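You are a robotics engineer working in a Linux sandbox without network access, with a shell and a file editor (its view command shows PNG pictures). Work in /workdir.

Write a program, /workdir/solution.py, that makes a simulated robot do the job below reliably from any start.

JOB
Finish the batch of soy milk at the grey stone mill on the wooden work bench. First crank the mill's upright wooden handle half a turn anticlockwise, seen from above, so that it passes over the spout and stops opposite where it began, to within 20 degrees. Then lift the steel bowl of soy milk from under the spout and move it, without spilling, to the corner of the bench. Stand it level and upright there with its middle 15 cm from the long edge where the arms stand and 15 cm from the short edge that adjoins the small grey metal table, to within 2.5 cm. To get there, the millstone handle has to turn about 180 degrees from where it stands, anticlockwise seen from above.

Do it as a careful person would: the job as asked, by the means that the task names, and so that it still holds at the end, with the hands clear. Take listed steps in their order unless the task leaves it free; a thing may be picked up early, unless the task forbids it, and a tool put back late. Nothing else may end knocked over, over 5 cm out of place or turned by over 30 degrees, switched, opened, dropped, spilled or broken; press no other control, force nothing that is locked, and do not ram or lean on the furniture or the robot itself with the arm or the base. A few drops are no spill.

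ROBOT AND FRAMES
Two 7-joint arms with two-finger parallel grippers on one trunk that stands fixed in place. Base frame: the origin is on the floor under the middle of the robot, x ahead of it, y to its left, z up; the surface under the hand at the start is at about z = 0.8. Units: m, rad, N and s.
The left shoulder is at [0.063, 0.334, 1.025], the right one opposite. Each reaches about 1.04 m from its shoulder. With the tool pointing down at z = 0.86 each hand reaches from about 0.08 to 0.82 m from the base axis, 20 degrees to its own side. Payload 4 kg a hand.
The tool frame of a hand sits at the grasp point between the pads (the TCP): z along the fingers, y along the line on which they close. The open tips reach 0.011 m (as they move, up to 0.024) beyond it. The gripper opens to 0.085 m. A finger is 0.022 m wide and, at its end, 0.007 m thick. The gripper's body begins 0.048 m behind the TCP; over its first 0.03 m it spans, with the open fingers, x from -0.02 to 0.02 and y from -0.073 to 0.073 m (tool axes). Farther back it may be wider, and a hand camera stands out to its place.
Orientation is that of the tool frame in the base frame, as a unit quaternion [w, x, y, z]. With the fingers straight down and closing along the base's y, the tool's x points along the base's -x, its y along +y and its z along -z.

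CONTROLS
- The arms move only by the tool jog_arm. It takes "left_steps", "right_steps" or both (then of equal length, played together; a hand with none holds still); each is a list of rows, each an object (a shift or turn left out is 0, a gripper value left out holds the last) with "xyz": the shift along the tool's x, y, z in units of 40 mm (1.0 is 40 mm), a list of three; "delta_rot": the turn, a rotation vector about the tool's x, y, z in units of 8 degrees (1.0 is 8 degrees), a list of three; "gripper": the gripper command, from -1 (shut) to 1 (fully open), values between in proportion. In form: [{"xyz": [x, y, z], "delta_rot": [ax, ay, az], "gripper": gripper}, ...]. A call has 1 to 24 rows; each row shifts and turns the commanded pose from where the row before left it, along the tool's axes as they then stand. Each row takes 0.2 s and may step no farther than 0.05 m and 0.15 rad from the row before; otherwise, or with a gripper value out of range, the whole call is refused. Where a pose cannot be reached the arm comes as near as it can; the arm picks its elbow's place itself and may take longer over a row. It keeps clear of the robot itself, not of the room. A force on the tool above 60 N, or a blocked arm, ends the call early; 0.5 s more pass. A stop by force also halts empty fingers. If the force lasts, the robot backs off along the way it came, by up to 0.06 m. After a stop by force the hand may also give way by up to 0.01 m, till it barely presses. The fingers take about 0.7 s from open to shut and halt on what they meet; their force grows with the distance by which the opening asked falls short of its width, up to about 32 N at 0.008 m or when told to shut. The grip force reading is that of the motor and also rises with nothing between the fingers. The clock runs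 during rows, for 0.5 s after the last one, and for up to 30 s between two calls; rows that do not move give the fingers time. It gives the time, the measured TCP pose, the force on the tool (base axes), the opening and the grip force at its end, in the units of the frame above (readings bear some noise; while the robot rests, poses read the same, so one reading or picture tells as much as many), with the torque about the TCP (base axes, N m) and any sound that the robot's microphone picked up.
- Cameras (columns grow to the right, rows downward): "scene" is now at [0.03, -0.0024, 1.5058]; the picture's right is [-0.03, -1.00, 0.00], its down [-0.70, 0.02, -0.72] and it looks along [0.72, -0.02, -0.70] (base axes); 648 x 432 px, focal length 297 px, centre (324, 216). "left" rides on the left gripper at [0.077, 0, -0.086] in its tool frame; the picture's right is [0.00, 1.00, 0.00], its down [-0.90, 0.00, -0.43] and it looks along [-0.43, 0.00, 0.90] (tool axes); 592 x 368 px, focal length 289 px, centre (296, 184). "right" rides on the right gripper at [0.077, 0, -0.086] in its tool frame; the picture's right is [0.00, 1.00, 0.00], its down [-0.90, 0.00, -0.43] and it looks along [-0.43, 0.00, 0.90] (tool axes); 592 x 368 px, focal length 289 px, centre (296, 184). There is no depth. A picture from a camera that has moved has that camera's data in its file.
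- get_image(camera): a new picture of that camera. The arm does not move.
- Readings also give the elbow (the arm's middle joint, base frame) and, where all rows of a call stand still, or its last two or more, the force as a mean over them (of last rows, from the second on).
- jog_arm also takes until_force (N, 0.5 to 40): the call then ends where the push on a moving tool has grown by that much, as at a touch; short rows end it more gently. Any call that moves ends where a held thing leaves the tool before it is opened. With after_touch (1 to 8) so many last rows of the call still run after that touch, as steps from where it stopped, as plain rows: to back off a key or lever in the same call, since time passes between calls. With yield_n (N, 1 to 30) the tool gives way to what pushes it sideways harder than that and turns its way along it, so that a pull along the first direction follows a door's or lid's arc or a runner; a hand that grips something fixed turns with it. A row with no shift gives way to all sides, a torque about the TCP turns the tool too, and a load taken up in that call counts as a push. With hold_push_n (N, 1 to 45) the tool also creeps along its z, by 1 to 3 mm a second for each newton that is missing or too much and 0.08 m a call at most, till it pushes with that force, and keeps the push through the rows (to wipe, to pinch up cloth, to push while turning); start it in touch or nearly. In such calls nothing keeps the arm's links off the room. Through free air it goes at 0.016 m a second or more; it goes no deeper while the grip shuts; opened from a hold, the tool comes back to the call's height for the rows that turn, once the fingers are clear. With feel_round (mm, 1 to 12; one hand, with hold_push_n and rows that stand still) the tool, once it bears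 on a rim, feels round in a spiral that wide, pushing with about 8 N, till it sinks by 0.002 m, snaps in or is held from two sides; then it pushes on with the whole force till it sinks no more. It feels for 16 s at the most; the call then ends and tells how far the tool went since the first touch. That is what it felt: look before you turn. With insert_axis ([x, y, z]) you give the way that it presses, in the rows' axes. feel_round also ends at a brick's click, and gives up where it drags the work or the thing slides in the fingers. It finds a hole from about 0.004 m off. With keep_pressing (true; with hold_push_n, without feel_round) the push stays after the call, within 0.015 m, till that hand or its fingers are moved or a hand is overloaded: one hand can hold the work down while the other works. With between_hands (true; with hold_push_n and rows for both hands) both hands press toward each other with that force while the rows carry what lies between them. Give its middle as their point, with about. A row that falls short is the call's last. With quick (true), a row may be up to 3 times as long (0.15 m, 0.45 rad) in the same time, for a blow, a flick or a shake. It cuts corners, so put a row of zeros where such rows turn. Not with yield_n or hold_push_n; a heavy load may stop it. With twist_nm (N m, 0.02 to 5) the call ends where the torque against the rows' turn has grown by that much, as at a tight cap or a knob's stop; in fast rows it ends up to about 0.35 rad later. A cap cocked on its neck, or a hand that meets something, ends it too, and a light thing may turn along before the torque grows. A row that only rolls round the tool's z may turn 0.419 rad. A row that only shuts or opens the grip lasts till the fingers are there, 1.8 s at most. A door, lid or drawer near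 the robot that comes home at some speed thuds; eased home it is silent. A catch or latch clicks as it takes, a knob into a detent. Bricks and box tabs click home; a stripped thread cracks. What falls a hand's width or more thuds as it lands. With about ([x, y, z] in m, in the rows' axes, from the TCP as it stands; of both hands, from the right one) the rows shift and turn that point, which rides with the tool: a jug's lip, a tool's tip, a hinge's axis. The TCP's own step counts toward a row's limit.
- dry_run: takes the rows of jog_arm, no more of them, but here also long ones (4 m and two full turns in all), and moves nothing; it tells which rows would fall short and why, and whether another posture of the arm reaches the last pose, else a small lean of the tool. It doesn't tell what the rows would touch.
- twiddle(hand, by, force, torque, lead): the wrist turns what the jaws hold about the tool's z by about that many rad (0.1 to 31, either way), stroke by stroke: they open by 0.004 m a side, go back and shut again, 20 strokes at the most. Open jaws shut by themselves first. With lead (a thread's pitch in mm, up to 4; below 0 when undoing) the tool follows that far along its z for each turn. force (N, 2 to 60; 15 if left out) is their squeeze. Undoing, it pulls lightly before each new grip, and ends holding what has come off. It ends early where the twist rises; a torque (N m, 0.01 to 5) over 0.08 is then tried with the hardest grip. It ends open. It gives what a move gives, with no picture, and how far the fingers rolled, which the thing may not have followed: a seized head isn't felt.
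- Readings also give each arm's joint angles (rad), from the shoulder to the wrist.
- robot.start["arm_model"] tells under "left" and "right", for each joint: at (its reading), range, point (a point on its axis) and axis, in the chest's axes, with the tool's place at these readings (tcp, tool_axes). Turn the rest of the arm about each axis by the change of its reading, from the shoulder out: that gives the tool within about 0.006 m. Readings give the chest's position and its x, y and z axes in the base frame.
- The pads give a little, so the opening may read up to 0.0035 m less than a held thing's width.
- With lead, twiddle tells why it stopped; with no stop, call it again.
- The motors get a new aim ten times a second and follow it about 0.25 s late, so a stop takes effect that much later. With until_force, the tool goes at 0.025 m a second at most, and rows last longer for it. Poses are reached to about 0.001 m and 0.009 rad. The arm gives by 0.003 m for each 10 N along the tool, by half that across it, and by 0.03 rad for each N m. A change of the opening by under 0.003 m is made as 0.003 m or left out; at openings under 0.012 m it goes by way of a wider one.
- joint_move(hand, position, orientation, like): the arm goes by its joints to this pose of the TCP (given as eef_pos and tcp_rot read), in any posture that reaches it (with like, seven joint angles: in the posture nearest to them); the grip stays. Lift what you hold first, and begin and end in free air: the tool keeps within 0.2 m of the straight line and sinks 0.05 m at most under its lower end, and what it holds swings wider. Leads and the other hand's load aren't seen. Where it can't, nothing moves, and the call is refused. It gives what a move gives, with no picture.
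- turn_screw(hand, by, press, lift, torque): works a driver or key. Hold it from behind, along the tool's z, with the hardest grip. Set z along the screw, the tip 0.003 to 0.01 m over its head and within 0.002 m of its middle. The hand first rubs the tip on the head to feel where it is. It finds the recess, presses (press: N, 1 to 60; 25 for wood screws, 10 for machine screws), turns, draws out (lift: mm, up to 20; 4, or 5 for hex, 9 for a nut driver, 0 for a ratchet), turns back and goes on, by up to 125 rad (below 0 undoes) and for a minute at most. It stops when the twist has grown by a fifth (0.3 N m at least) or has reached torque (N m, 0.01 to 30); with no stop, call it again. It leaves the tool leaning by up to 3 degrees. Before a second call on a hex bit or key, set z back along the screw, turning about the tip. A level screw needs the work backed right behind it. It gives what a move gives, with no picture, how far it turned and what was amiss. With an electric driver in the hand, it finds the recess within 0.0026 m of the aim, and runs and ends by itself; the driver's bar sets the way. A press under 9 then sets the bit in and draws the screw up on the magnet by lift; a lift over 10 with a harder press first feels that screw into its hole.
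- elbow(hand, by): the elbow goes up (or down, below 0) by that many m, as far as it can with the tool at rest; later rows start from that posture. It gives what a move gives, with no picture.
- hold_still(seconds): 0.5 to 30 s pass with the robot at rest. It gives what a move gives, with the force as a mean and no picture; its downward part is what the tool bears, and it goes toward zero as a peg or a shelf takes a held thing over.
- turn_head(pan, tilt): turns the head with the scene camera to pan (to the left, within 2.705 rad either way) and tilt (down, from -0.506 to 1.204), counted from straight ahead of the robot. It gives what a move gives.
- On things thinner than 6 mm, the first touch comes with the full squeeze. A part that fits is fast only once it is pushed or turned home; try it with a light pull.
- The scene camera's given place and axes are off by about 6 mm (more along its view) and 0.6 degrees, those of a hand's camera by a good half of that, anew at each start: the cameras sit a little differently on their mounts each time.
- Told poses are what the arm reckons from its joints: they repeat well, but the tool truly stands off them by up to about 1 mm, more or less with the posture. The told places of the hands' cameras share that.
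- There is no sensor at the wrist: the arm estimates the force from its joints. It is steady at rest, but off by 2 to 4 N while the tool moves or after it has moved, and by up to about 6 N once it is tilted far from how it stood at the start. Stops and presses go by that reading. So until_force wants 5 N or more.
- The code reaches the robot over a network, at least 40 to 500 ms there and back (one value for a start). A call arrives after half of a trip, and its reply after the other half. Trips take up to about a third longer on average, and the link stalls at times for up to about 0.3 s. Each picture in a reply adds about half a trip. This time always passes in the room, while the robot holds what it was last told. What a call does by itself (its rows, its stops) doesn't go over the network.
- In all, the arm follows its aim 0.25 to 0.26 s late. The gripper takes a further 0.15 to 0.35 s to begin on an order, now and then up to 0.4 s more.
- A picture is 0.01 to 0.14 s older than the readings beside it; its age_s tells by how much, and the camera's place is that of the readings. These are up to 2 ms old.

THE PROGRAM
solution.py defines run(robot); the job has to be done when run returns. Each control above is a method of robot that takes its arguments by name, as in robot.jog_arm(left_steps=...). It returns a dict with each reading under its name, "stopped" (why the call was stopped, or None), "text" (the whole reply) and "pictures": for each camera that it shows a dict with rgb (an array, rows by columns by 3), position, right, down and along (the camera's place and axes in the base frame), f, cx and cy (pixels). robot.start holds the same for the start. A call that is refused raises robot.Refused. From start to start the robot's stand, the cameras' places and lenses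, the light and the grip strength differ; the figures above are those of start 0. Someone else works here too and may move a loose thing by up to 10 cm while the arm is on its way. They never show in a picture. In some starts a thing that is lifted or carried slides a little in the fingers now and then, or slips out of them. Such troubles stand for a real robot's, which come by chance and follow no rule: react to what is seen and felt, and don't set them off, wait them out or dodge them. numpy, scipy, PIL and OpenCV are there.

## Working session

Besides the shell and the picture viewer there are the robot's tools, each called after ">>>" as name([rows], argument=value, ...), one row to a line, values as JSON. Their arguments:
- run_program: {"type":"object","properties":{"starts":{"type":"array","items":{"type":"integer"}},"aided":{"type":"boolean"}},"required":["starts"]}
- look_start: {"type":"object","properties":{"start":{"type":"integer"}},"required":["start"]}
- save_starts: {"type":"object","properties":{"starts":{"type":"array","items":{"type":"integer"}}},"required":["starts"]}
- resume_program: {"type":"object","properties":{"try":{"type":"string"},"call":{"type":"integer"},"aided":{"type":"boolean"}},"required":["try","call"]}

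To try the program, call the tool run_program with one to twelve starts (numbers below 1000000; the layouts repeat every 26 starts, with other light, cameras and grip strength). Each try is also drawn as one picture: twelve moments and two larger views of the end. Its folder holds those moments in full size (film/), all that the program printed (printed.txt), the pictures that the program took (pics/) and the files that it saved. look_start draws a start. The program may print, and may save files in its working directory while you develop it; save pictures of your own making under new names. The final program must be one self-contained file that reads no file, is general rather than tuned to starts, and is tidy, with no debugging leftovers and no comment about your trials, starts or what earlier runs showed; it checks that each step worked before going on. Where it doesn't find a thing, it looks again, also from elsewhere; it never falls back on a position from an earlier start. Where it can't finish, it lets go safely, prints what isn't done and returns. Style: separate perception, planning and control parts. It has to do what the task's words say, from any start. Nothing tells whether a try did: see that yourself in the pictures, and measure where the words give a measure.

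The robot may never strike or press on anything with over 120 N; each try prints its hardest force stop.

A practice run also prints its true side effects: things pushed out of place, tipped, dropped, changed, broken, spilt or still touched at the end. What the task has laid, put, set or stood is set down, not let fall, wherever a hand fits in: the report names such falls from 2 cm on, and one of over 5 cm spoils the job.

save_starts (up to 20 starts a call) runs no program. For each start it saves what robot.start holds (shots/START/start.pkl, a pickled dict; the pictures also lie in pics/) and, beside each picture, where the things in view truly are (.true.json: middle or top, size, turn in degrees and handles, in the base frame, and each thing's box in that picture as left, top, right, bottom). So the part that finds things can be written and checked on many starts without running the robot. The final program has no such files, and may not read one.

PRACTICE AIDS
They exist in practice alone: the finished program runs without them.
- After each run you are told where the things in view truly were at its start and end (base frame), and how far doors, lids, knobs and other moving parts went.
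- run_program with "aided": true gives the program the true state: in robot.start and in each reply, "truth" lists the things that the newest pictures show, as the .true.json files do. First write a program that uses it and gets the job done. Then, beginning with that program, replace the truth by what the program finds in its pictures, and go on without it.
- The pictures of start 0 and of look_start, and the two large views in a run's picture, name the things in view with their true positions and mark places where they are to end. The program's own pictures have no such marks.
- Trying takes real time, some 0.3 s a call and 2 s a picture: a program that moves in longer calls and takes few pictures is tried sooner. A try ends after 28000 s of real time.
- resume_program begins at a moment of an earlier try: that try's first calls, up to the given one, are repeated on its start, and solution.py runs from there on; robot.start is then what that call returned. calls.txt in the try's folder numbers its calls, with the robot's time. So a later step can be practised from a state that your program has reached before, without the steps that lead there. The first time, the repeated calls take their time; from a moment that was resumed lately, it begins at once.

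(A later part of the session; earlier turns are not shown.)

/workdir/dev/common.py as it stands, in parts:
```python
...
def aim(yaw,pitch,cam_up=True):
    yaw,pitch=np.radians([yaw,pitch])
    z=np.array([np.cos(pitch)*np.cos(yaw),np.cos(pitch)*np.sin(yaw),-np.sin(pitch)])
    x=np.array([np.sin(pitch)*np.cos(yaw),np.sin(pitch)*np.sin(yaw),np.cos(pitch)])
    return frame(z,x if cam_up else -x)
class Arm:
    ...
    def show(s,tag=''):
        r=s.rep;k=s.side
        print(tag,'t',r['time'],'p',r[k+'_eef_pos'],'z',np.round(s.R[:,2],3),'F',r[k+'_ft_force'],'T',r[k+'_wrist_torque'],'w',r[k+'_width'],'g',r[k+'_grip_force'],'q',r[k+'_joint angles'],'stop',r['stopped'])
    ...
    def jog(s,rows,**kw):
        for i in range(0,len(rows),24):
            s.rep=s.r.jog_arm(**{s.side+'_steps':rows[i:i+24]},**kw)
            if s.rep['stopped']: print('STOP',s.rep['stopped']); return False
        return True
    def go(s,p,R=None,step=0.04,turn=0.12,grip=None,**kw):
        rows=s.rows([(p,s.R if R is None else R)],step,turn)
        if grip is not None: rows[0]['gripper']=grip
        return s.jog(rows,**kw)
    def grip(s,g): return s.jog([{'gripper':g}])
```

>>> run_program(starts=[0], aided=true)

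```text
start 0: the program ran to its end; ended at 32 s after 16 calls; force stops 0; side effects: none; picture: runs/003_start0/film.png
truly, at the start (base frame, m): millstone handle middle [0.925, -0.205, 1.044], turned to 180.0 degrees (shut 0.0, open 360.0); steel noodle bowl middle [0.68, -0.21, 0.856], turned 90.0 degrees; hand vacuum power button middle [0.406, 0.1, 0.897], slid to -0.0 (shut 0.0, open 0.002); hand vacuum middle [0.486, 0.1, 0.821], turned -180.0 degrees
truly, at the end (base frame, m): millstone handle middle [0.925, -0.205, 1.044], turned to 180.0 degrees (shut 0.0, open 360.0); steel noodle bowl middle [0.68, -0.21, 0.856], turned 90.0 degrees; soybean measuring cup middle [0.585, -0.43, 0.85], turned -90.0 degrees; hand vacuum power button middle [0.406, 0.1, 0.897], slid to -0.0 (shut 0.0, open 0.002); hand vacuum middle [0.486, 0.1, 0.821], turned -180.0 degrees; fresh tofu block middle [0.713, -0.475, 0.828]; rice wine bowl middle [0.58, -0.558, 0.823], turned 90.0 degrees; bean millstone middle [0.831, -0.21, 0.99], turned -90.0 degrees; steel tofu tray middle [0.713, -0.53, 0.807], turned -90.0 degrees
truly, parts that move: millstone handle turns from 0 (shut) to 360 (open) degrees: 180 at the start, 180 to 180 on the way, 180 at the end; hand vacuum power button slides from 0 (shut) to 2 (open) mm: -0 at the start, -0 to -0 on the way, -0 at the end; can crusher lever turns from 0 (shut) to 100 (open) degrees: -0 at the start, -0 to -0 on the way, -0 at the end; tofu press lever turns from 0 (shut) to 85 (open) degrees: -0 at the start, -0 to -0 on the way, -0 at the end
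left aside t 4.8 p [0.3596, 0.4207, 1.2499] z [ 0.002  0.    -1.   ] F [-1.9, -3.0, 1.2] T [0.43, -0.48, -0.16] w 0.0853 g 0.1 q [-1.3, 0.422, -1.761, 1.124, 0.471, 2.053, 2.892] stop None
time: 4.8
left_eef_pos: [0.3596, 0.4207, 1.2499]
left_tcp_rot: [0.001, -0.002, 1.0, 0.0]
left_ft_force: [-1.9, -3.0, 1.2]
left_wrist_torque: [0.43, -0.48, -0.16]
left_width: 0.0853
left_grip_force: 0.1
left_joint angles: [-1.3, 0.422, -1.761, 1.124, 0.471, 2.053, 2.892]
left_elbow: [0.092, 0.494, 1.4109]
right_eef_pos: [0.3237, -0.1916, 1.2348]
right_tcp_rot: [0.0, 0.0, 1.0, 0.0]
right_ft_force: [-0.3, -0.6, 0.1]
right_wrist_torque: [-0.04, -0.11, -0.16]
right_width: 0.0853
right_grip_force: 0.0
right_joint angles: [0.6, -0.005, 0.12, 1.255, 0.0, 1.89, 2.662]
right_elbow: [0.062, -0.3349, 1.4459]
left joints allow a turn about the tool's z of: [0.175, -6.283]
chest position: [0.0, 0.0001, 1.0247]
chest axes: [[1.0, 0.0001, 0.0], [-0.0001, 1.0, 0.0], [0.0, 0.0, 1.0]]
head pan, tilt: [-0.028, 0.773]
[]
roll1 t 8.2 p [0.4001, -0.2501, 1.25] z [-0.004  0.001 -1.   ] F [-0.2, 0.4, 0.4] T [-0.45, -0.05, -0.08] w 0.0853 g 0.1 q [0.454, 0.136, 0.293, 1.054, -0.045, 1.958, 1.389] stop None
roll2 t 11.6 p [0.4506, -0.249, 1.2498] z [ 0.002  0.    -1.   ] F [-1.3, -0.6, 0.8] T [-0.23, -0.31, -0.05] w 0.0853 g 0.0 q [0.534, 0.278, 0.55, 0.897, -0.159, 2.0, -0.065] stop None
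view1 t 14.2 p [0.619, -0.211, 1.2805] z [ 0.865 -0.006 -0.501] F [0.4, -2.9, -1.2] T [-0.15, -0.22, 0.32] w 0.0853 g 0.1 q [0.785, -0.009, 0.396, 1.609, 0.611, 0.623, -0.716] stop None
taken
view2 t 16.7 p [0.7009, -0.0596, 1.1808] z [ 0.986 -0.001 -0.168] F [1.1, -3.4, -1.1] T [-0.25, -0.33, 0.43] w 0.0853 g 0.1 q [0.871, 0.421, 0.272, 1.754, 2.002, 0.653, -2.349] stop None
view3 t 20.1 p [0.7013, -0.4008, 1.1813] z [ 0.925  0.337 -0.177] F [1.1, -2.1, -0.5] T [-0.22, -0.04, 0.26] w 0.0853 g 0.0 q [-1.288, 0.873, -1.496, 1.829, 2.941, 0.094, -2.054] stop None
view4 t 25.3 p [0.8791, -0.2082, 1.3191] z [ 0.864  0.002 -0.504] F [0.6, -1.6, -1.1] T [-0.14, -0.17, 0.36] w 0.0853 g 0.1 q [0.044, 0.86, -1.253, 0.356, 1.424, 1.162, -0.41] stop None
back t 28.8 p [0.5514, -0.2104, 1.2002] z [ 0.867 -0.001 -0.498] F [0.3, -2.4, -0.5] T [-0.19, -0.22, 0.37] w 0.0853 g 0.1 q [-1.14, 0.342, -1.969, 1.948, 1.408, 0.904, -1.449] stop None
view5 t 31.4 p [0.4994, -0.2107, 0.9791] z [ 0.867  0.001 -0.498] F [0.1, -1.5, 0.1] T [-0.02, 0.02, 0.19] w 0.0853 g 0.1 q [-0.269, 0.564, -1.192, 2.532, 2.107, 1.26, -2.484] stop None
```

```bash
cd /workdir; ls runs/003_start0 runs/003_start0/*/; cat runs/003_start0/calls.txt; cat > dev/mont.py <<'EOF'
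import sys,glob
from PIL import Image, ImageDraw
def mont(files,out,cols=3,scale=1.0):
    ims=[Image.open(f).convert('RGB') for f in files]
    w=int(max(i.width for i in ims)*scale); h=int(max(i.height for i in ims)*scale)
    M=Image.new('RGB',(w*cols,h*((len(ims)+cols-1)//cols)))
    for k,(im,f) in enumerate(zip(ims,files)):
        im=im.resize((int(im.width*scale),int(im.height*scale)),Image.LANCZOS)
        ImageDraw.Draw(im).text((4,4),'/'.join(f.split('/')[-3:]),fill=(255,0,255))
        M.paste(im,((k%cols)*w,(k//cols)*h))
    M.save(out)
if __name__=='__main__':
    mont(sys.argv[4:],sys.argv[1],int(sys.argv[2]),float(sys.argv[3]))
EOF
python3 dev/mont.py /tmp/m.png 3 1 $(ls runs/003_start0/pics/*.png | grep -v /000_)
```

```text
runs/003_start0:
calls.txt
film
film.png
pics
printed.txt
solution.py

runs/003_start0/film/:
00_0s.png
01_8s.png
02_8s.png
03_14s.png
04_20s.png
05_20s.png
06_25s.png
07_25s.png
08_31s.png
09_32s.png
10_32s.png
11_32s.png

runs/003_start0/pics/:
000_left.json
000_left.png
000_right.json
000_right.png
000_scene.json
000_scene.png
005_right.json
005_right.png
008_right.json
008_right.png
010_right.json
010_right.png
013_right.json
013_right.png
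016_right.json
016_right.png
020_right.json
020_right.png
021_scene.json
021_scene.png
1 4.8 s jog_arm
2 8.2 s jog_arm
3 11.6 s jog_arm
4 11.6 s get_image
5 14.2 s jog_arm
6 14.2 s get_image
7 16.7 s jog_arm
8 16.7 s get_image
9 20.1 s jog_arm
10 20.1 s get_image
11 25.3 s jog_arm
12 25.4 s get_image
13 28.8 s jog_arm
14 31.4 s jog_arm
15 31.4 s get_image
16 31.6 s get_image
```

View /tmp/m.png

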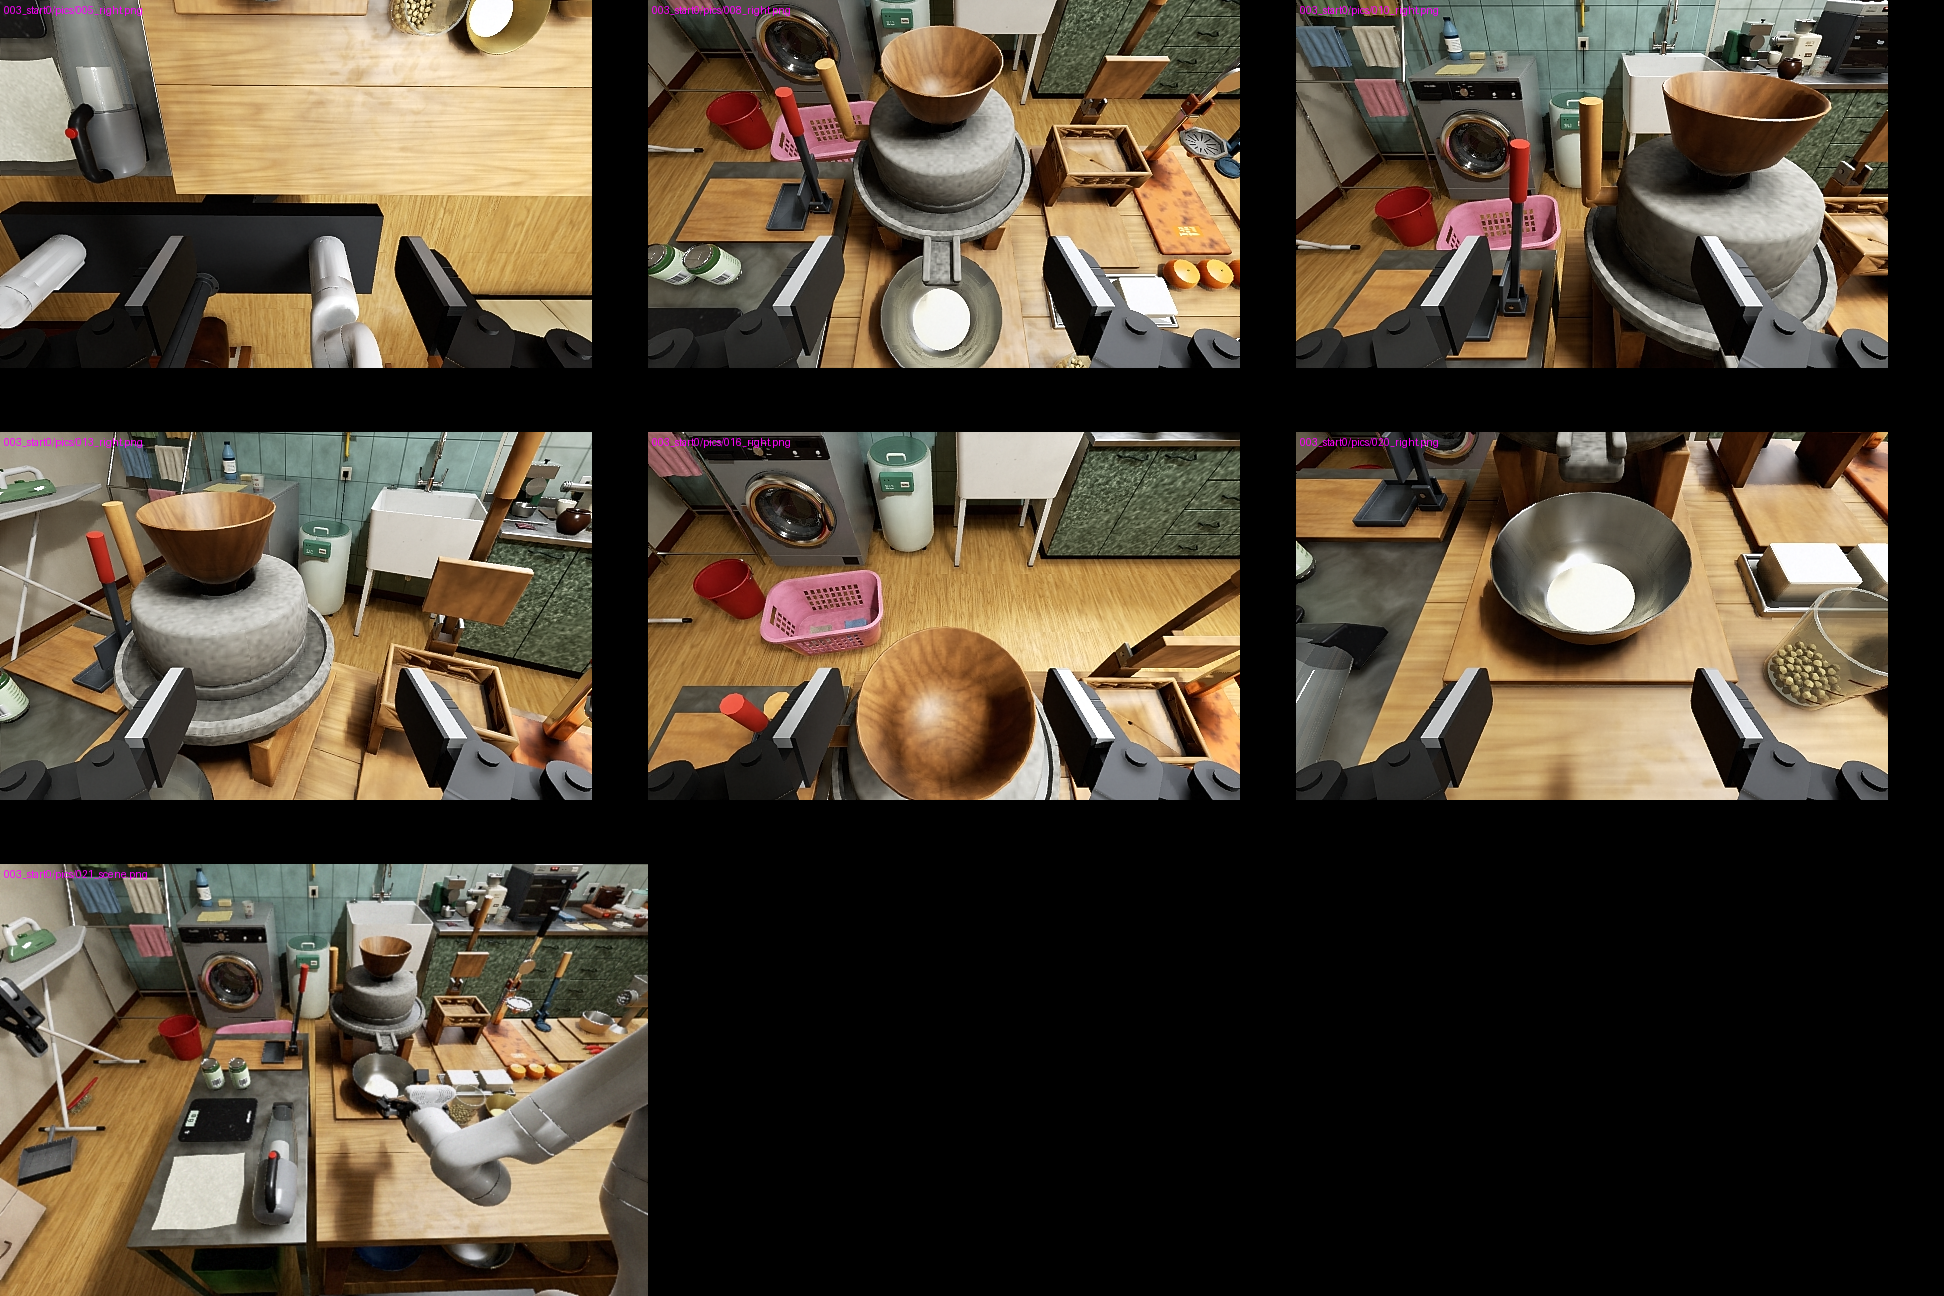

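View /workdir/runs/003_start0/film.png

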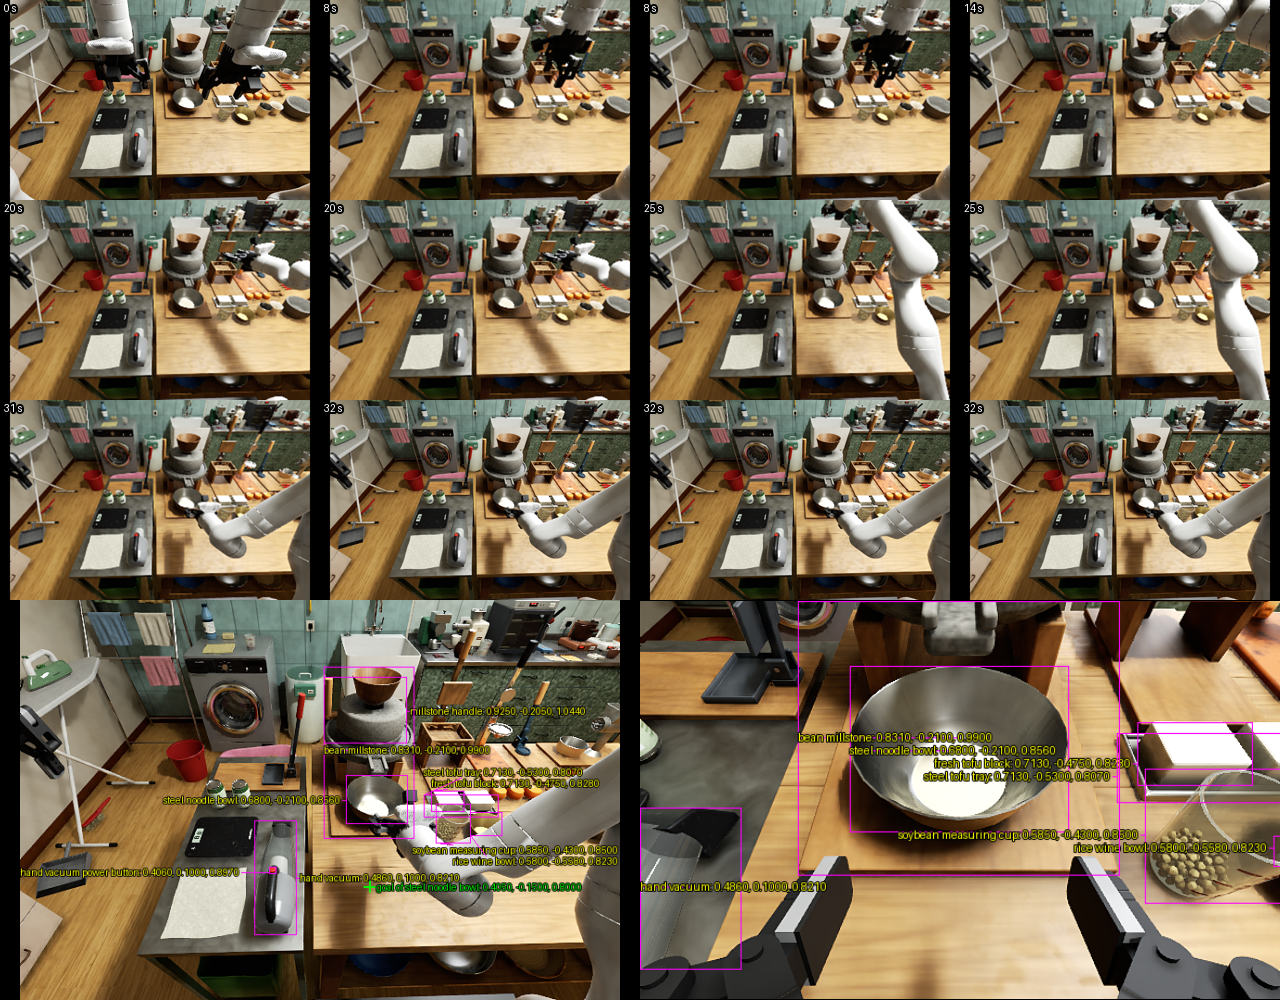

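```bash
cd /workdir/dev; cat > vis.py <<'EOF'
import numpy as np, json, cv2
from PIL import Image
def load(path):
    c=json.load(open(path.replace('.png','.json')))
    for k in ('position','right','down','along'): c[k]=np.array(c[k])
    c['rgb']=np.array(Image.open(path).convert('RGB')); return c
def proj(c,P):
    d=np.asarray(P,float)-c['position']; z=d@c['along']
    return np.stack([c['cx']+c['f']*(d@c['right'])/z,c['cy']+c['f']*(d@c['down'])/z],-1)
def ray(c,uv):
    uv=np.asarray(uv,float)
    return c['along']+((uv[...,:1]-c['cx'])*c['right']+(uv[...,1:]-c['cy'])*c['down'])/c['f']
def onz(c,uv,z):
    r=ray(c,uv); return c['position']+r*((z-c['position'][2])/r[...,2:])
def tri(obs):
    A=np.zeros((3,3));b=np.zeros(3)
    for c,uv in obs:
        r=ray(c,uv); r/=np.linalg.norm(r); M=np.eye(3)-np.outer(r,r); A+=M; b+=M@c['position']
    P=np.linalg.solve(A,b); return P,[np.round(proj(c,P)-uv,1) for c,uv in obs]
def circ(x,y,z,r,n=90):
    a=np.linspace(0,2*np.pi,n); return np.c_[x+r*np.cos(a),y+r*np.sin(a),np.full(n,z)]
def overlay(c,curves,s=3,crop=None):
    im=cv2.resize(c['rgb'],None,fx=s,fy=s,interpolation=cv2.INTER_CUBIC)
    for P in curves:
        for u in proj(c,P): cv2.circle(im,(int(round(u[0]*s)),int(round(u[1]*s))),1,(255,0,255),-1)
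    if crop: im=im[crop[1]*s:crop[3]*s,crop[0]*s:crop[2]*s]
    return im
EOF
python3 - <<'EOF'
from vis import *
d='/workdir/runs/003_start0/pics/'
A,B,C,D,E,Sx=[load(d+n+'.png') for n in ['008_right','010_right','013_right','016_right','020_right','021_scene']]
print('handle top',tri([(A,(177,62)),(B,(294,101)),(C,(113,73))]))
print('lever top',tri([(A,(136,92)),(B,(223,143)),(C,(95,103)),(D,(84,270))]))
print('lever foot',tri([(A,(171,203)),(B,(218,300))]))
print('handle foot',tri([(A,(200,134)),(B,(297,201))]))
print('hopper c',tri([(A,(294,58)),(B,(450,95)),(C,(206,78)),(D,(297,282))]))
print('spout tip',tri([(A,(294,283)),(E,(296,28))]))
print('press plate corner',tri([(A,(457,56)),(C,(438,127))]))
print('bench corner',onz(load(d+'000_right.png'),(412,50),0.8),onz(load(d+'005_right.png'),(176,193),0.8))
cur=[circ(0.925,-0.21,1.18,0.07),circ(0.925,-0.21,1.08,0.11),circ(0.925,-0.21,0.985,0.16),circ(0.68,-0.21,0.895,0.093)]
Image.fromarray(np.vstack([np.hstack([overlay(A,cur,3,(130,0,430,368)),overlay(B,cur,3,(270,0,570,368))])])).save('/tmp/o.png')
EOF
```

```text
handle top (array([ 0.92664321, -0.05684924,  1.16815545]), [array([-0.5,  1.5]), array([ 0.2, -0.3]), array([ 0.8, -1. ])])
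lever top (array([0.94633755, 0.03012532, 1.10817415]), [array([-0.8, -0.2]), array([0.5, 0.6]), array([ 1.2, -0.3]), array([-0.9,  0.8])])
lever foot (array([0.93842756, 0.08503397, 0.79334939]), [array([-0. , -0.1]), array([-0. ,  0.2])])
handle foot (array([ 0.91414584, -0.05858417,  1.04757066]), [array([0.8, 1.6]), array([-0.8, -2.1])])
hopper c (array([ 0.91563357, -0.21047073,  1.17938835]), [array([0.4, 2.9]), array([-0.8, -2. ]), array([-1. , -0.7]), array([ 1.5, -1.5])])
spout tip (array([ 0.7012693 , -0.2104376 ,  0.96829924]), [array([ 0.2, -0. ]), array([-0.4, -0. ])])
press plate corner (array([ 1.02570616, -0.47741479,  1.11696033]), [array([-0.8,  1.1]), array([ 0.9, -1.2])])
bench corner [ 0.25174867 -0.00227695  0.8       ] [ 0.25232192 -0.00126778  0.8       ]
```

View /tmp/o.png

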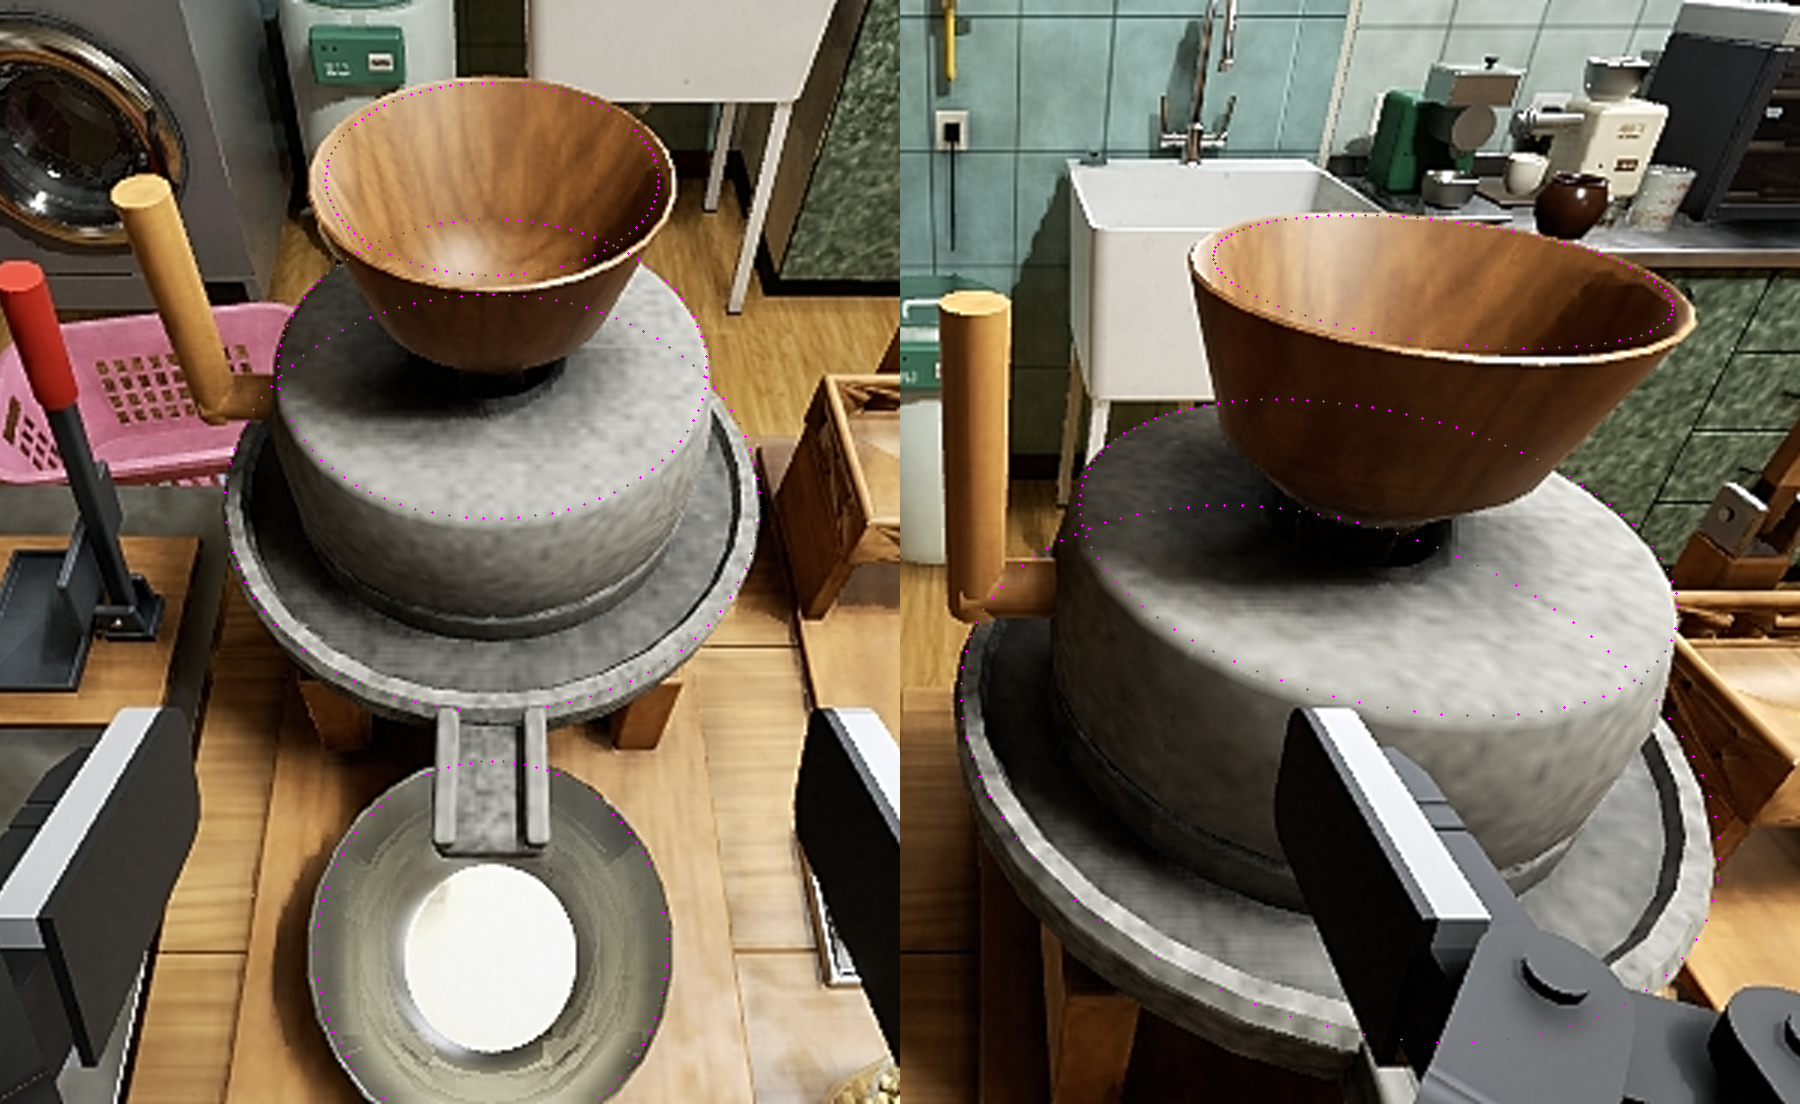

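```bash
cd /workdir/dev && cat > ex2.py <<'EOF'
def truth(rep,name):
    for t in rep.get('truth',[]):
        if t['name']==name: return t
def run(robot):
    R=Arm(robot,'right'); L=Arm(robot,'left')
    c=np.array(truth(robot.start,'millstone handle')['pivot'])
    L.go([0.36,0.42,1.25])
    R.go([0.40,-0.25,1.25],aim(90,90,True))
    R.go([0.62,c[1],1.28],aim(0,30)); R.show('view1')
    rad=0.152; z=1.14; pit=20
    def at(a): return np.array([c[0]+rad*np.cos(np.radians(a)),c[1]+rad*np.sin(np.radians(a)),z])
    def yaw(a): return -5+ (a-90)/180*35
    R0=aim(yaw(90),pit)
    R.go(at(90)-0.10*R0[:,2],R0,grip=0.5); R.show('pre')
    robot.get_image(camera='right')
    R.go(at(90),R0,step=0.015); R.show('at')
    robot.get_image(camera='right')
    R.grip(-1); R.show('grip')
    for a in range(90,270,15):
        rows=R.rows([(at(b),aim(yaw(b),pit)) for b in np.linspace(a,a+15,5)[1:]])
        ok=R.jog(rows); R.show('a%d'%(a+15)); print('   err',np.round(R.p-at(a+15),4))
        r=robot.get_image(camera='right'); print('   truth',truth(r,'millstone handle')['now'])
        if not ok: break
    R.grip(0.5); R.show('open')
    R.go(R.p-0.12*R.R[:,2],step=0.02)
    robot.get_image(camera='right')
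    R.go([0.62,c[1],1.28],aim(0,30)); R.show('view1')
    robot.get_image(camera='right')
EOF
cat common.py ex2.py > ../solution.py
```

```text
(no output)
```

>>> run_program(starts=[0], aided=true)

```text
start 0: the program ran to its end; ended at 43 s after 37 calls; force stops 0; side effects: none; picture: runs/004_start0/film.png
truly, at the start (base frame, m): millstone handle middle [0.925, -0.205, 1.044], turned to 180.0 degrees (shut 0.0, open 360.0); steel noodle bowl middle [0.68, -0.21, 0.856], turned 90.0 degrees; hand vacuum power button middle [0.406, 0.1, 0.897], slid to -0.0 (shut 0.0, open 0.002); hand vacuum middle [0.486, 0.1, 0.821], turned -180.0 degrees
truly, at the end (base frame, m): millstone handle middle [0.925, -0.215, 1.044], turned to 360.1 degrees (shut 0.0, open 360.0); steel noodle bowl middle [0.68, -0.21, 0.856], turned 90.0 degrees
truly, parts that move: millstone handle turns from 0 (shut) to 360 (open) degrees: 180 at the start, 180 to 360.1 on the way, 360.1 at the end; hand vacuum power button slides from 0 (shut) to 2 (open) mm: -0 at the start, -0 to -0 on the way, -0 at the end; can crusher lever turns from 0 (shut) to 100 (open) degrees: -0 at the start, -0 to -0 on the way, -0 at the end; tofu press lever turns from 0 (shut) to 85 (open) degrees: -0 at the start, -0 to -0 on the way, -0 at the end
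.0008]
   truth 222.1
a150 t 24.8 p [0.7895, -0.1265, 1.1412] z [ 0.932  0.123 -0.341] F [-2.9, 7.3, 3.7] T [-0.2, -0.2, 0.82] w 0.0248 g 31.9 q [1.014, 0.681, 1.114, 1.613, 1.086, -0.33, -1.609] stop None
   err [-0.0039  0.0075  0.0012]
   truth 236.1
a165 t 26.3 p [0.7717, -0.1693, 1.1411] z [ 0.925  0.16  -0.343] F [-16.2, 8.7, 6.5] T [-0.44, -0.1, 0.48] w 0.0248 g 32.1 q [0.99, 0.646, 1.192, 1.719, 1.042, -0.503, -1.494] stop None
   err [-0.0065  0.0014  0.0011]
   truth 254.0
a180 t 27.8 p [0.7703, -0.2197, 1.1405] z [ 0.921  0.186 -0.341] F [-21.7, 1.8, 6.6] T [-0.34, 0.16, 0.51] w 0.0244 g 32.2 q [0.871, 0.616, 1.182, 1.758, 1.044, -0.641, -1.407] stop None
   err [-0.0027 -0.0097  0.0005]
   truth 273.4
a195 t 29.2 p [0.7795, -0.2542, 1.1402] z [ 0.904  0.247 -0.348] F [-16.7, -2.1, 6.0] T [-0.12, -0.31, 0.41] w 0.0244 g 31.3 q [0.716, 0.623, 1.148, 1.717, 1.117, -0.799, -1.405] stop None
   err [ 0.0013 -0.0049  0.0002]
   truth 287.0
a210 t 30.7 p [0.7954, -0.2856, 1.1402] z [ 0.893  0.299 -0.338] F [-10.4, -0.7, 6.0] T [-0.11, 0.15, 0.37] w 0.0244 g 32.6 q [0.567, 0.667, 1.119, 1.648, 1.134, -0.944, -1.398] stop None
   err [0.002  0.0004 0.0002]
   truth 300.1
a225 t 32.2 p [0.8194, -0.3138, 1.1398] z [ 0.874  0.35  -0.338] F [-4.0, 2.9, 7.3] T [-0.39, 0.16, 0.36] w 0.0244 g 31.8 q [0.412, 0.721, 1.063, 1.518, 1.168, -1.051, -1.433] stop None
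   err [ 0.0019  0.0037 -0.0002]
   truth 313.9
a240 t 33.7 p [0.8495, -0.3395, 1.1398] z [ 0.857  0.384 -0.344] F [-2.6, 4.5, 4.5] T [-0.45, -0.07, 0.41] w 0.0244 g 31.8 q [0.279, 0.799, 1.031, 1.347, 1.183, -1.126, -1.504] stop None
   err [ 0.0005  0.0021 -0.0002]
   truth 329.2
a255 t 35.2 p [0.885, -0.3561, 1.1397] z [ 0.836  0.432 -0.338] F [-5.3, 5.2, 3.8] T [-0.32, -0.16, 0.37] w 0.0244 g 32.3 q [0.145, 0.89, 0.981, 1.126, 1.187, -1.173, -1.585] stop None
   err [-0.0007  0.0007 -0.0003]
   truth 344.7
a270 t 36.7 p [0.924, -0.3627, 1.1395] z [ 0.813  0.469 -0.345] F [-7.4, 4.6, 2.2] T [-0.32, -0.28, 0.66] w 0.0244 g 31.8 q [0.035, 0.998, 0.972, 0.848, 1.185, -1.183, -1.726] stop None
   err [-0.001  -0.0007 -0.0005]
   truth 360.1
open t 38.6 p [0.9241, -0.3631, 1.1392] z [ 0.815  0.468 -0.343] F [-0.4, -1.8, -0.8] T [-0.27, -0.28, 0.27] w 0.064 g 0.0 q [0.035, 0.997, 0.969, 0.85, 1.187, -1.183, -1.723] stop None
view1 t 43.1 p [0.6204, -0.2101, 1.2784] z [ 0.867 -0.003 -0.498] F [1.1, -2.1, -1.2] T [-0.15, -0.15, 0.31] w 0.064 g 0.0 q [1.571, 0.627, 2.077, 1.632, 2.07, -0.874, -2.55] stop None
```

```bash
cd /workdir; head -22 runs/004_start0/printed.txt; python3 dev/mont.py /tmp/m.png 4 0.8 $(ls runs/004_start0/pics/*.png | grep -v /000_)
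```

```text
view1 t 12.9 p [0.6209, -0.2095, 1.2793] z [ 0.865  0.001 -0.501] F [0.5, -0.6, 0.1] T [-0.27, 0.0, -0.1] w 0.0853 g 0.0 q [0.45, 0.003, 0.065, 1.602, 0.599, 0.611, -0.712] stop None
pre t 15.0 p [0.8302, -0.0493, 1.1734] z [ 0.937 -0.085 -0.34 ] F [0.9, -2.0, 0.1] T [-0.13, 0.01, 0.09] w 0.0645 g 0.0 q [0.681, 0.681, 0.229, 1.133, 1.127, 0.548, -1.428] stop None
at t 17.3 p [0.9246, -0.0572, 1.1394] z [ 0.937 -0.08  -0.34 ] F [0.5, -2.9, -0.2] T [-0.2, -0.25, 0.31] w 0.0645 g 0.0 q [0.513, 0.918, 0.112, 0.764, 0.99, 0.557, -1.199] stop None
grip t 19.0 p [0.9247, -0.0577, 1.1404] z [ 0.937 -0.078 -0.34 ] F [1.3, -3.3, 0.6] T [-0.31, -0.35, 0.26] w 0.0244 g 31.8 q [0.513, 0.916, 0.112, 0.766, 0.988, 0.555, -1.201] stop None
a105 t 20.3 p [0.8881, -0.0617, 1.1405] z [ 0.94  -0.023 -0.341] F [7.8, -1.4, 2.1] T [-0.17, 0.02, 0.69] w 0.0244 g 31.9 q [0.565, 0.789, 0.211, 1.03, 1.079, 0.403, -1.347] stop None
   err [0.0024 0.0015 0.0005]
   truth 193.1
a120 t 21.8 p [0.849, -0.0756, 1.1406] z [ 0.941  0.012 -0.339] F [7.1, -0.3, 1.0] T [-0.45, -0.13, 0.55] w 0.0248 g 31.9 q [0.663, 0.684, 0.375, 1.26, 1.213, 0.257, -1.553] stop None
   err [-0.      0.0028  0.0006]
   truth 207.9
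a135 t 23.3 p [0.8158, -0.0977, 1.1408] z [ 0.936  0.069 -0.344] F [6.8, 2.2, 3.0] T [0.01, -0.11, 0.55] w 0.0248 g 31.3 q [0.885, 0.658, 0.801, 1.457, 1.358, -0.045, -1.826] stop None
   err [-0.0017  0.0048  0.0008]
   truth 222.1
a150 t 24.8 p [0.7895, -0.1265, 1.1412] z [ 0.932  0.123 -0.341] F [-2.9, 7.3, 3.7] T [-0.2, -0.2, 0.82] w 0.0248 g 31.9 q [1.014, 0.681, 1.114, 1.613, 1.086, -0.33, -1.609] stop None
   err [-0.0039  0.0075  0.0012]
   truth 236.1
a165 t 26.3 p [0.7717, -0.1693, 1.1411] z [ 0.925  0.16  -0.343] F [-16.2, 8.7, 6.5] T [-0.44, -0.1, 0.48] w 0.0248 g 32.1 q [0.99, 0.646, 1.192, 1.719, 1.042, -0.503, -1.494] stop None
   err [-0.0065  0.0014  0.0011]
   truth 254.0
a180 t 27.8 p [0.7703, -0.2197, 1.1405] z [ 0.921  0.186 -0.341] F [-21.7, 1.8, 6.6] T [-0.34, 0.16, 0.51] w 0.0244 g 32.2 q [0.871, 0.616, 1.182, 1.758, 1.044, -0.641, -1.407] stop None
   err [-0.0027 -0.0097  0.0005]
   truth 273.4
```

View /tmp/m.png

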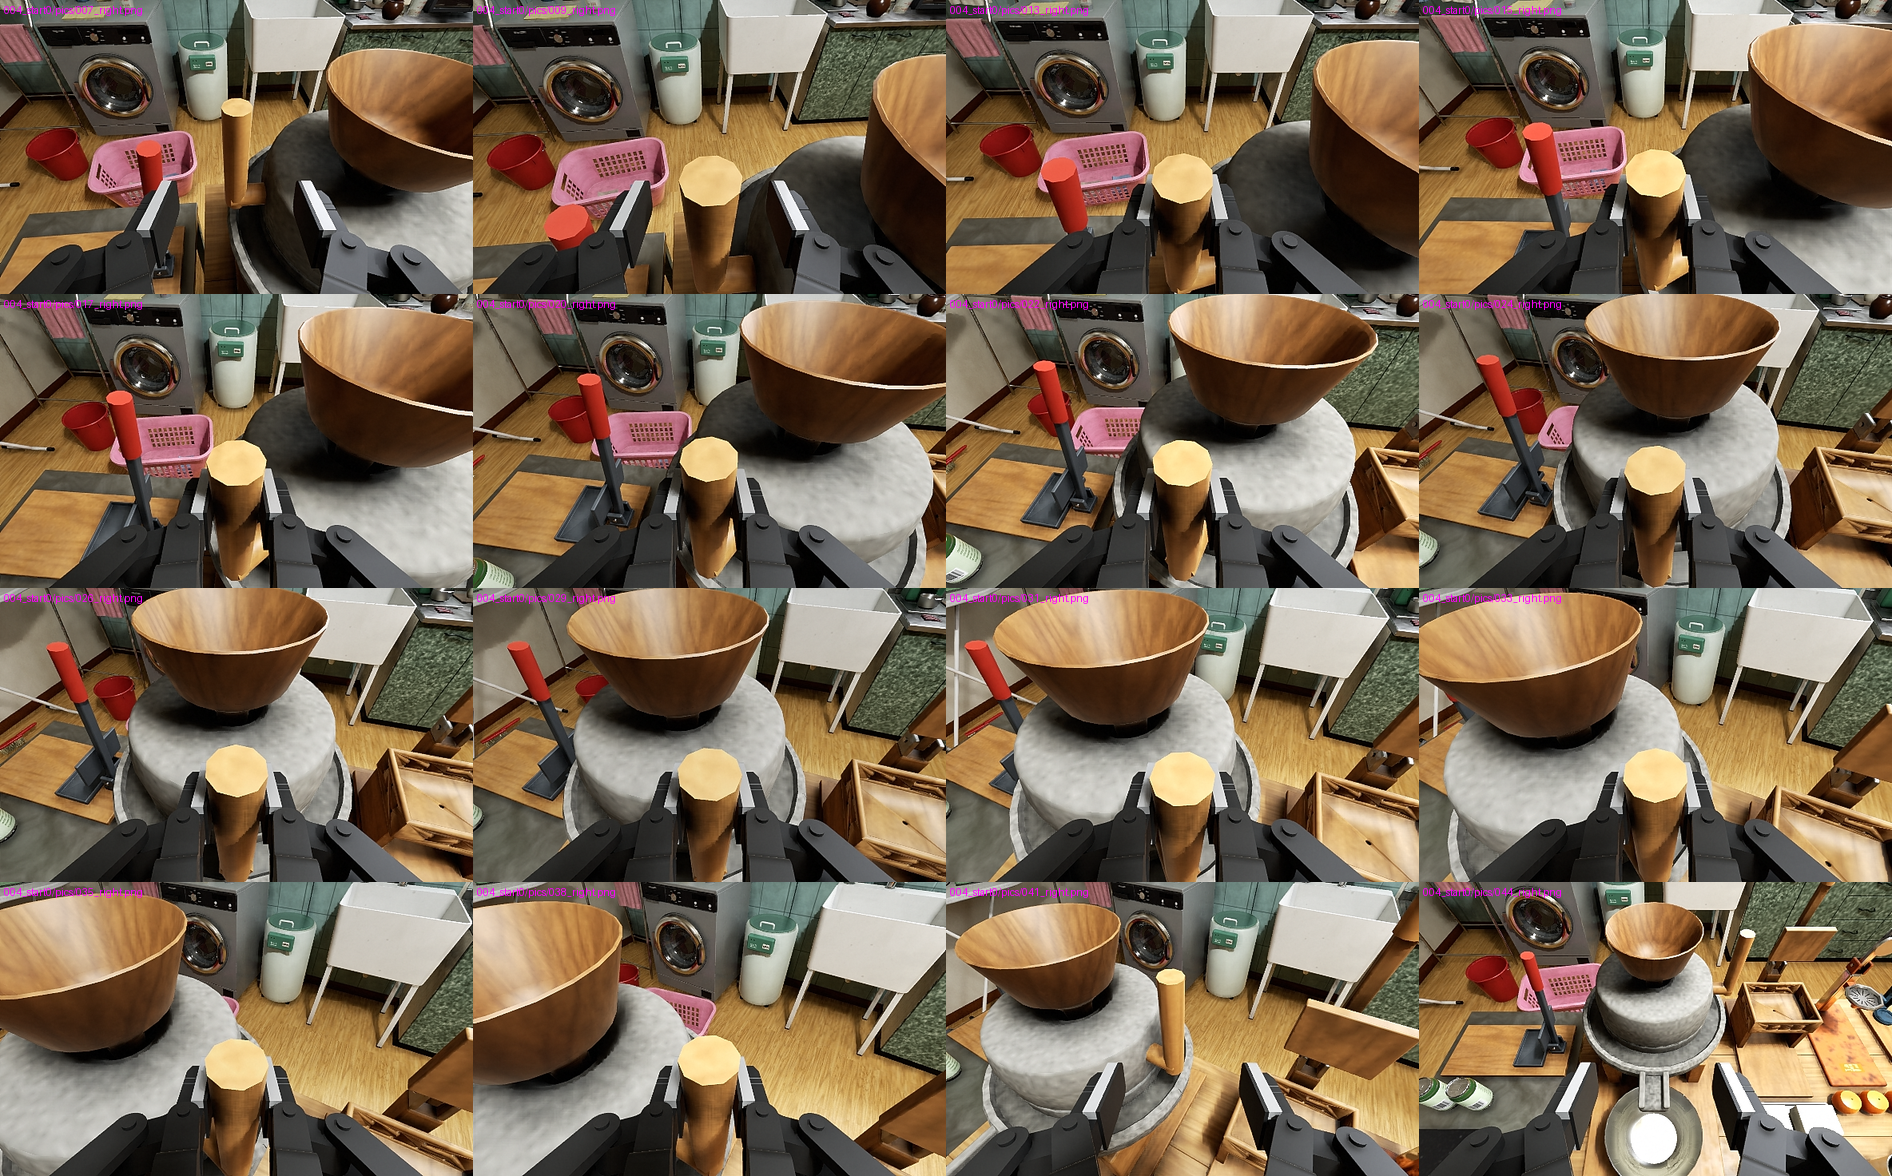

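```bash
cd /workdir/dev && cat > ex3.py <<'EOF'
def run(robot):
    R=Arm(robot,'right'); L=Arm(robot,'left')
    L.go([0.36,0.42,1.25])
    R.go([0.52,-0.21,1.10],aim(0,40,False)); R.show('v')
    R.go([0.53,-0.21,0.94],aim(0,35,False)); R.show('v')
    robot.get_image(camera='right')
    R.go([0.52,-0.21,1.10],aim(0,40,False)); R.show('v')
    robot.get_image(camera='right')
EOF
cat common.py ex3.py > ../solution.py
```

```text
(no output)
```

>>> run_program(starts=[0], aided=true)

```text
start 0: the program ran to its end; ended at 12 s after 6 calls; force stops 0; side effects: none; picture: runs/005_start0/film.png
truly, at the start (base frame, m): millstone handle middle [0.925, -0.205, 1.044], turned to 180.0 degrees (shut 0.0, open 360.0); steel noodle bowl middle [0.68, -0.21, 0.856], turned 90.0 degrees; hand vacuum power button middle [0.406, 0.1, 0.897], slid to -0.0 (shut 0.0, open 0.002); hand vacuum middle [0.486, 0.1, 0.821], turned -180.0 degrees
truly, at the end (base frame, m): millstone handle middle [0.925, -0.205, 1.044], turned to 180.0 degrees (shut 0.0, open 360.0); steel noodle bowl middle [0.68, -0.21, 0.856], turned 90.0 degrees; soybean measuring cup middle [0.585, -0.43, 0.85], turned -90.0 degrees; hand vacuum power button middle [0.406, 0.1, 0.897], slid to -0.0 (shut 0.0, open 0.002); bean millstone middle [0.831, -0.21, 0.99], turned -90.0 degrees; fresh tofu block middle [0.713, -0.475, 0.828]; hand vacuum middle [0.486, 0.1, 0.821], turned -180.0 degrees
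truly, parts that move: millstone handle turns from 0 (shut) to 360 (open) degrees: 180 at the start, 180 to 180 on the way, 180 at the end; hand vacuum power button slides from 0 (shut) to 2 (open) mm: -0 at the start, -0 to -0 on the way, -0 at the end
v t 7.2 p [0.5198, -0.21, 1.1001] z [ 0.764  0.    -0.645] F [0.6, -1.3, 0.2] T [-0.4, 0.17, 0.08] w 0.0853 g 0.1 q [0.457, -0.059, -0.03, 2.108, 0.941, 0.459, 1.923] stop None
v t 9.6 p [0.5306, -0.2094, 0.9396] z [ 0.819  0.006 -0.573] F [0.3, -2.0, -1.1] T [-0.02, -0.08, 0.34] w 0.0853 g 0.0 q [0.162, 0.412, -0.424, 2.452, 2.354, 0.815, 0.408] stop None
v t 11.9 p [0.5197, -0.2102, 1.1005] z [ 0.767 -0.006 -0.642] F [0.1, -1.5, 0.1] T [-0.28, -0.09, 0.14] w 0.0853 g 0.1 q [0.291, -0.056, -0.19, 2.105, 0.929, 0.456, 1.937] stop None
```

```bash
cd /workdir/dev; ls ../runs/005_start0/pics; python3 - <<'EOF'
from vis import *
import glob
fs=sorted(f for f in glob.glob('/workdir/runs/005_start0/pics/*right.png') if '/000_' not in f)
A=load(fs[0]); print(A['position'])
cur=[circ(0.68,-0.21,0.895,0.094),circ(0.68,-0.21,0.816,0.04)]
im=overlay(A,cur,3)[::-1,::-1]
Image.fromarray(im).save('/tmp/o.png')
EOF
```

```text
000_left.json
000_left.png
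000_right.json
000_right.png
000_scene.json
000_scene.png
005_right.json
005_right.png
007_right.json
007_right.png
[ 0.4165 -0.2095  0.9251]
```

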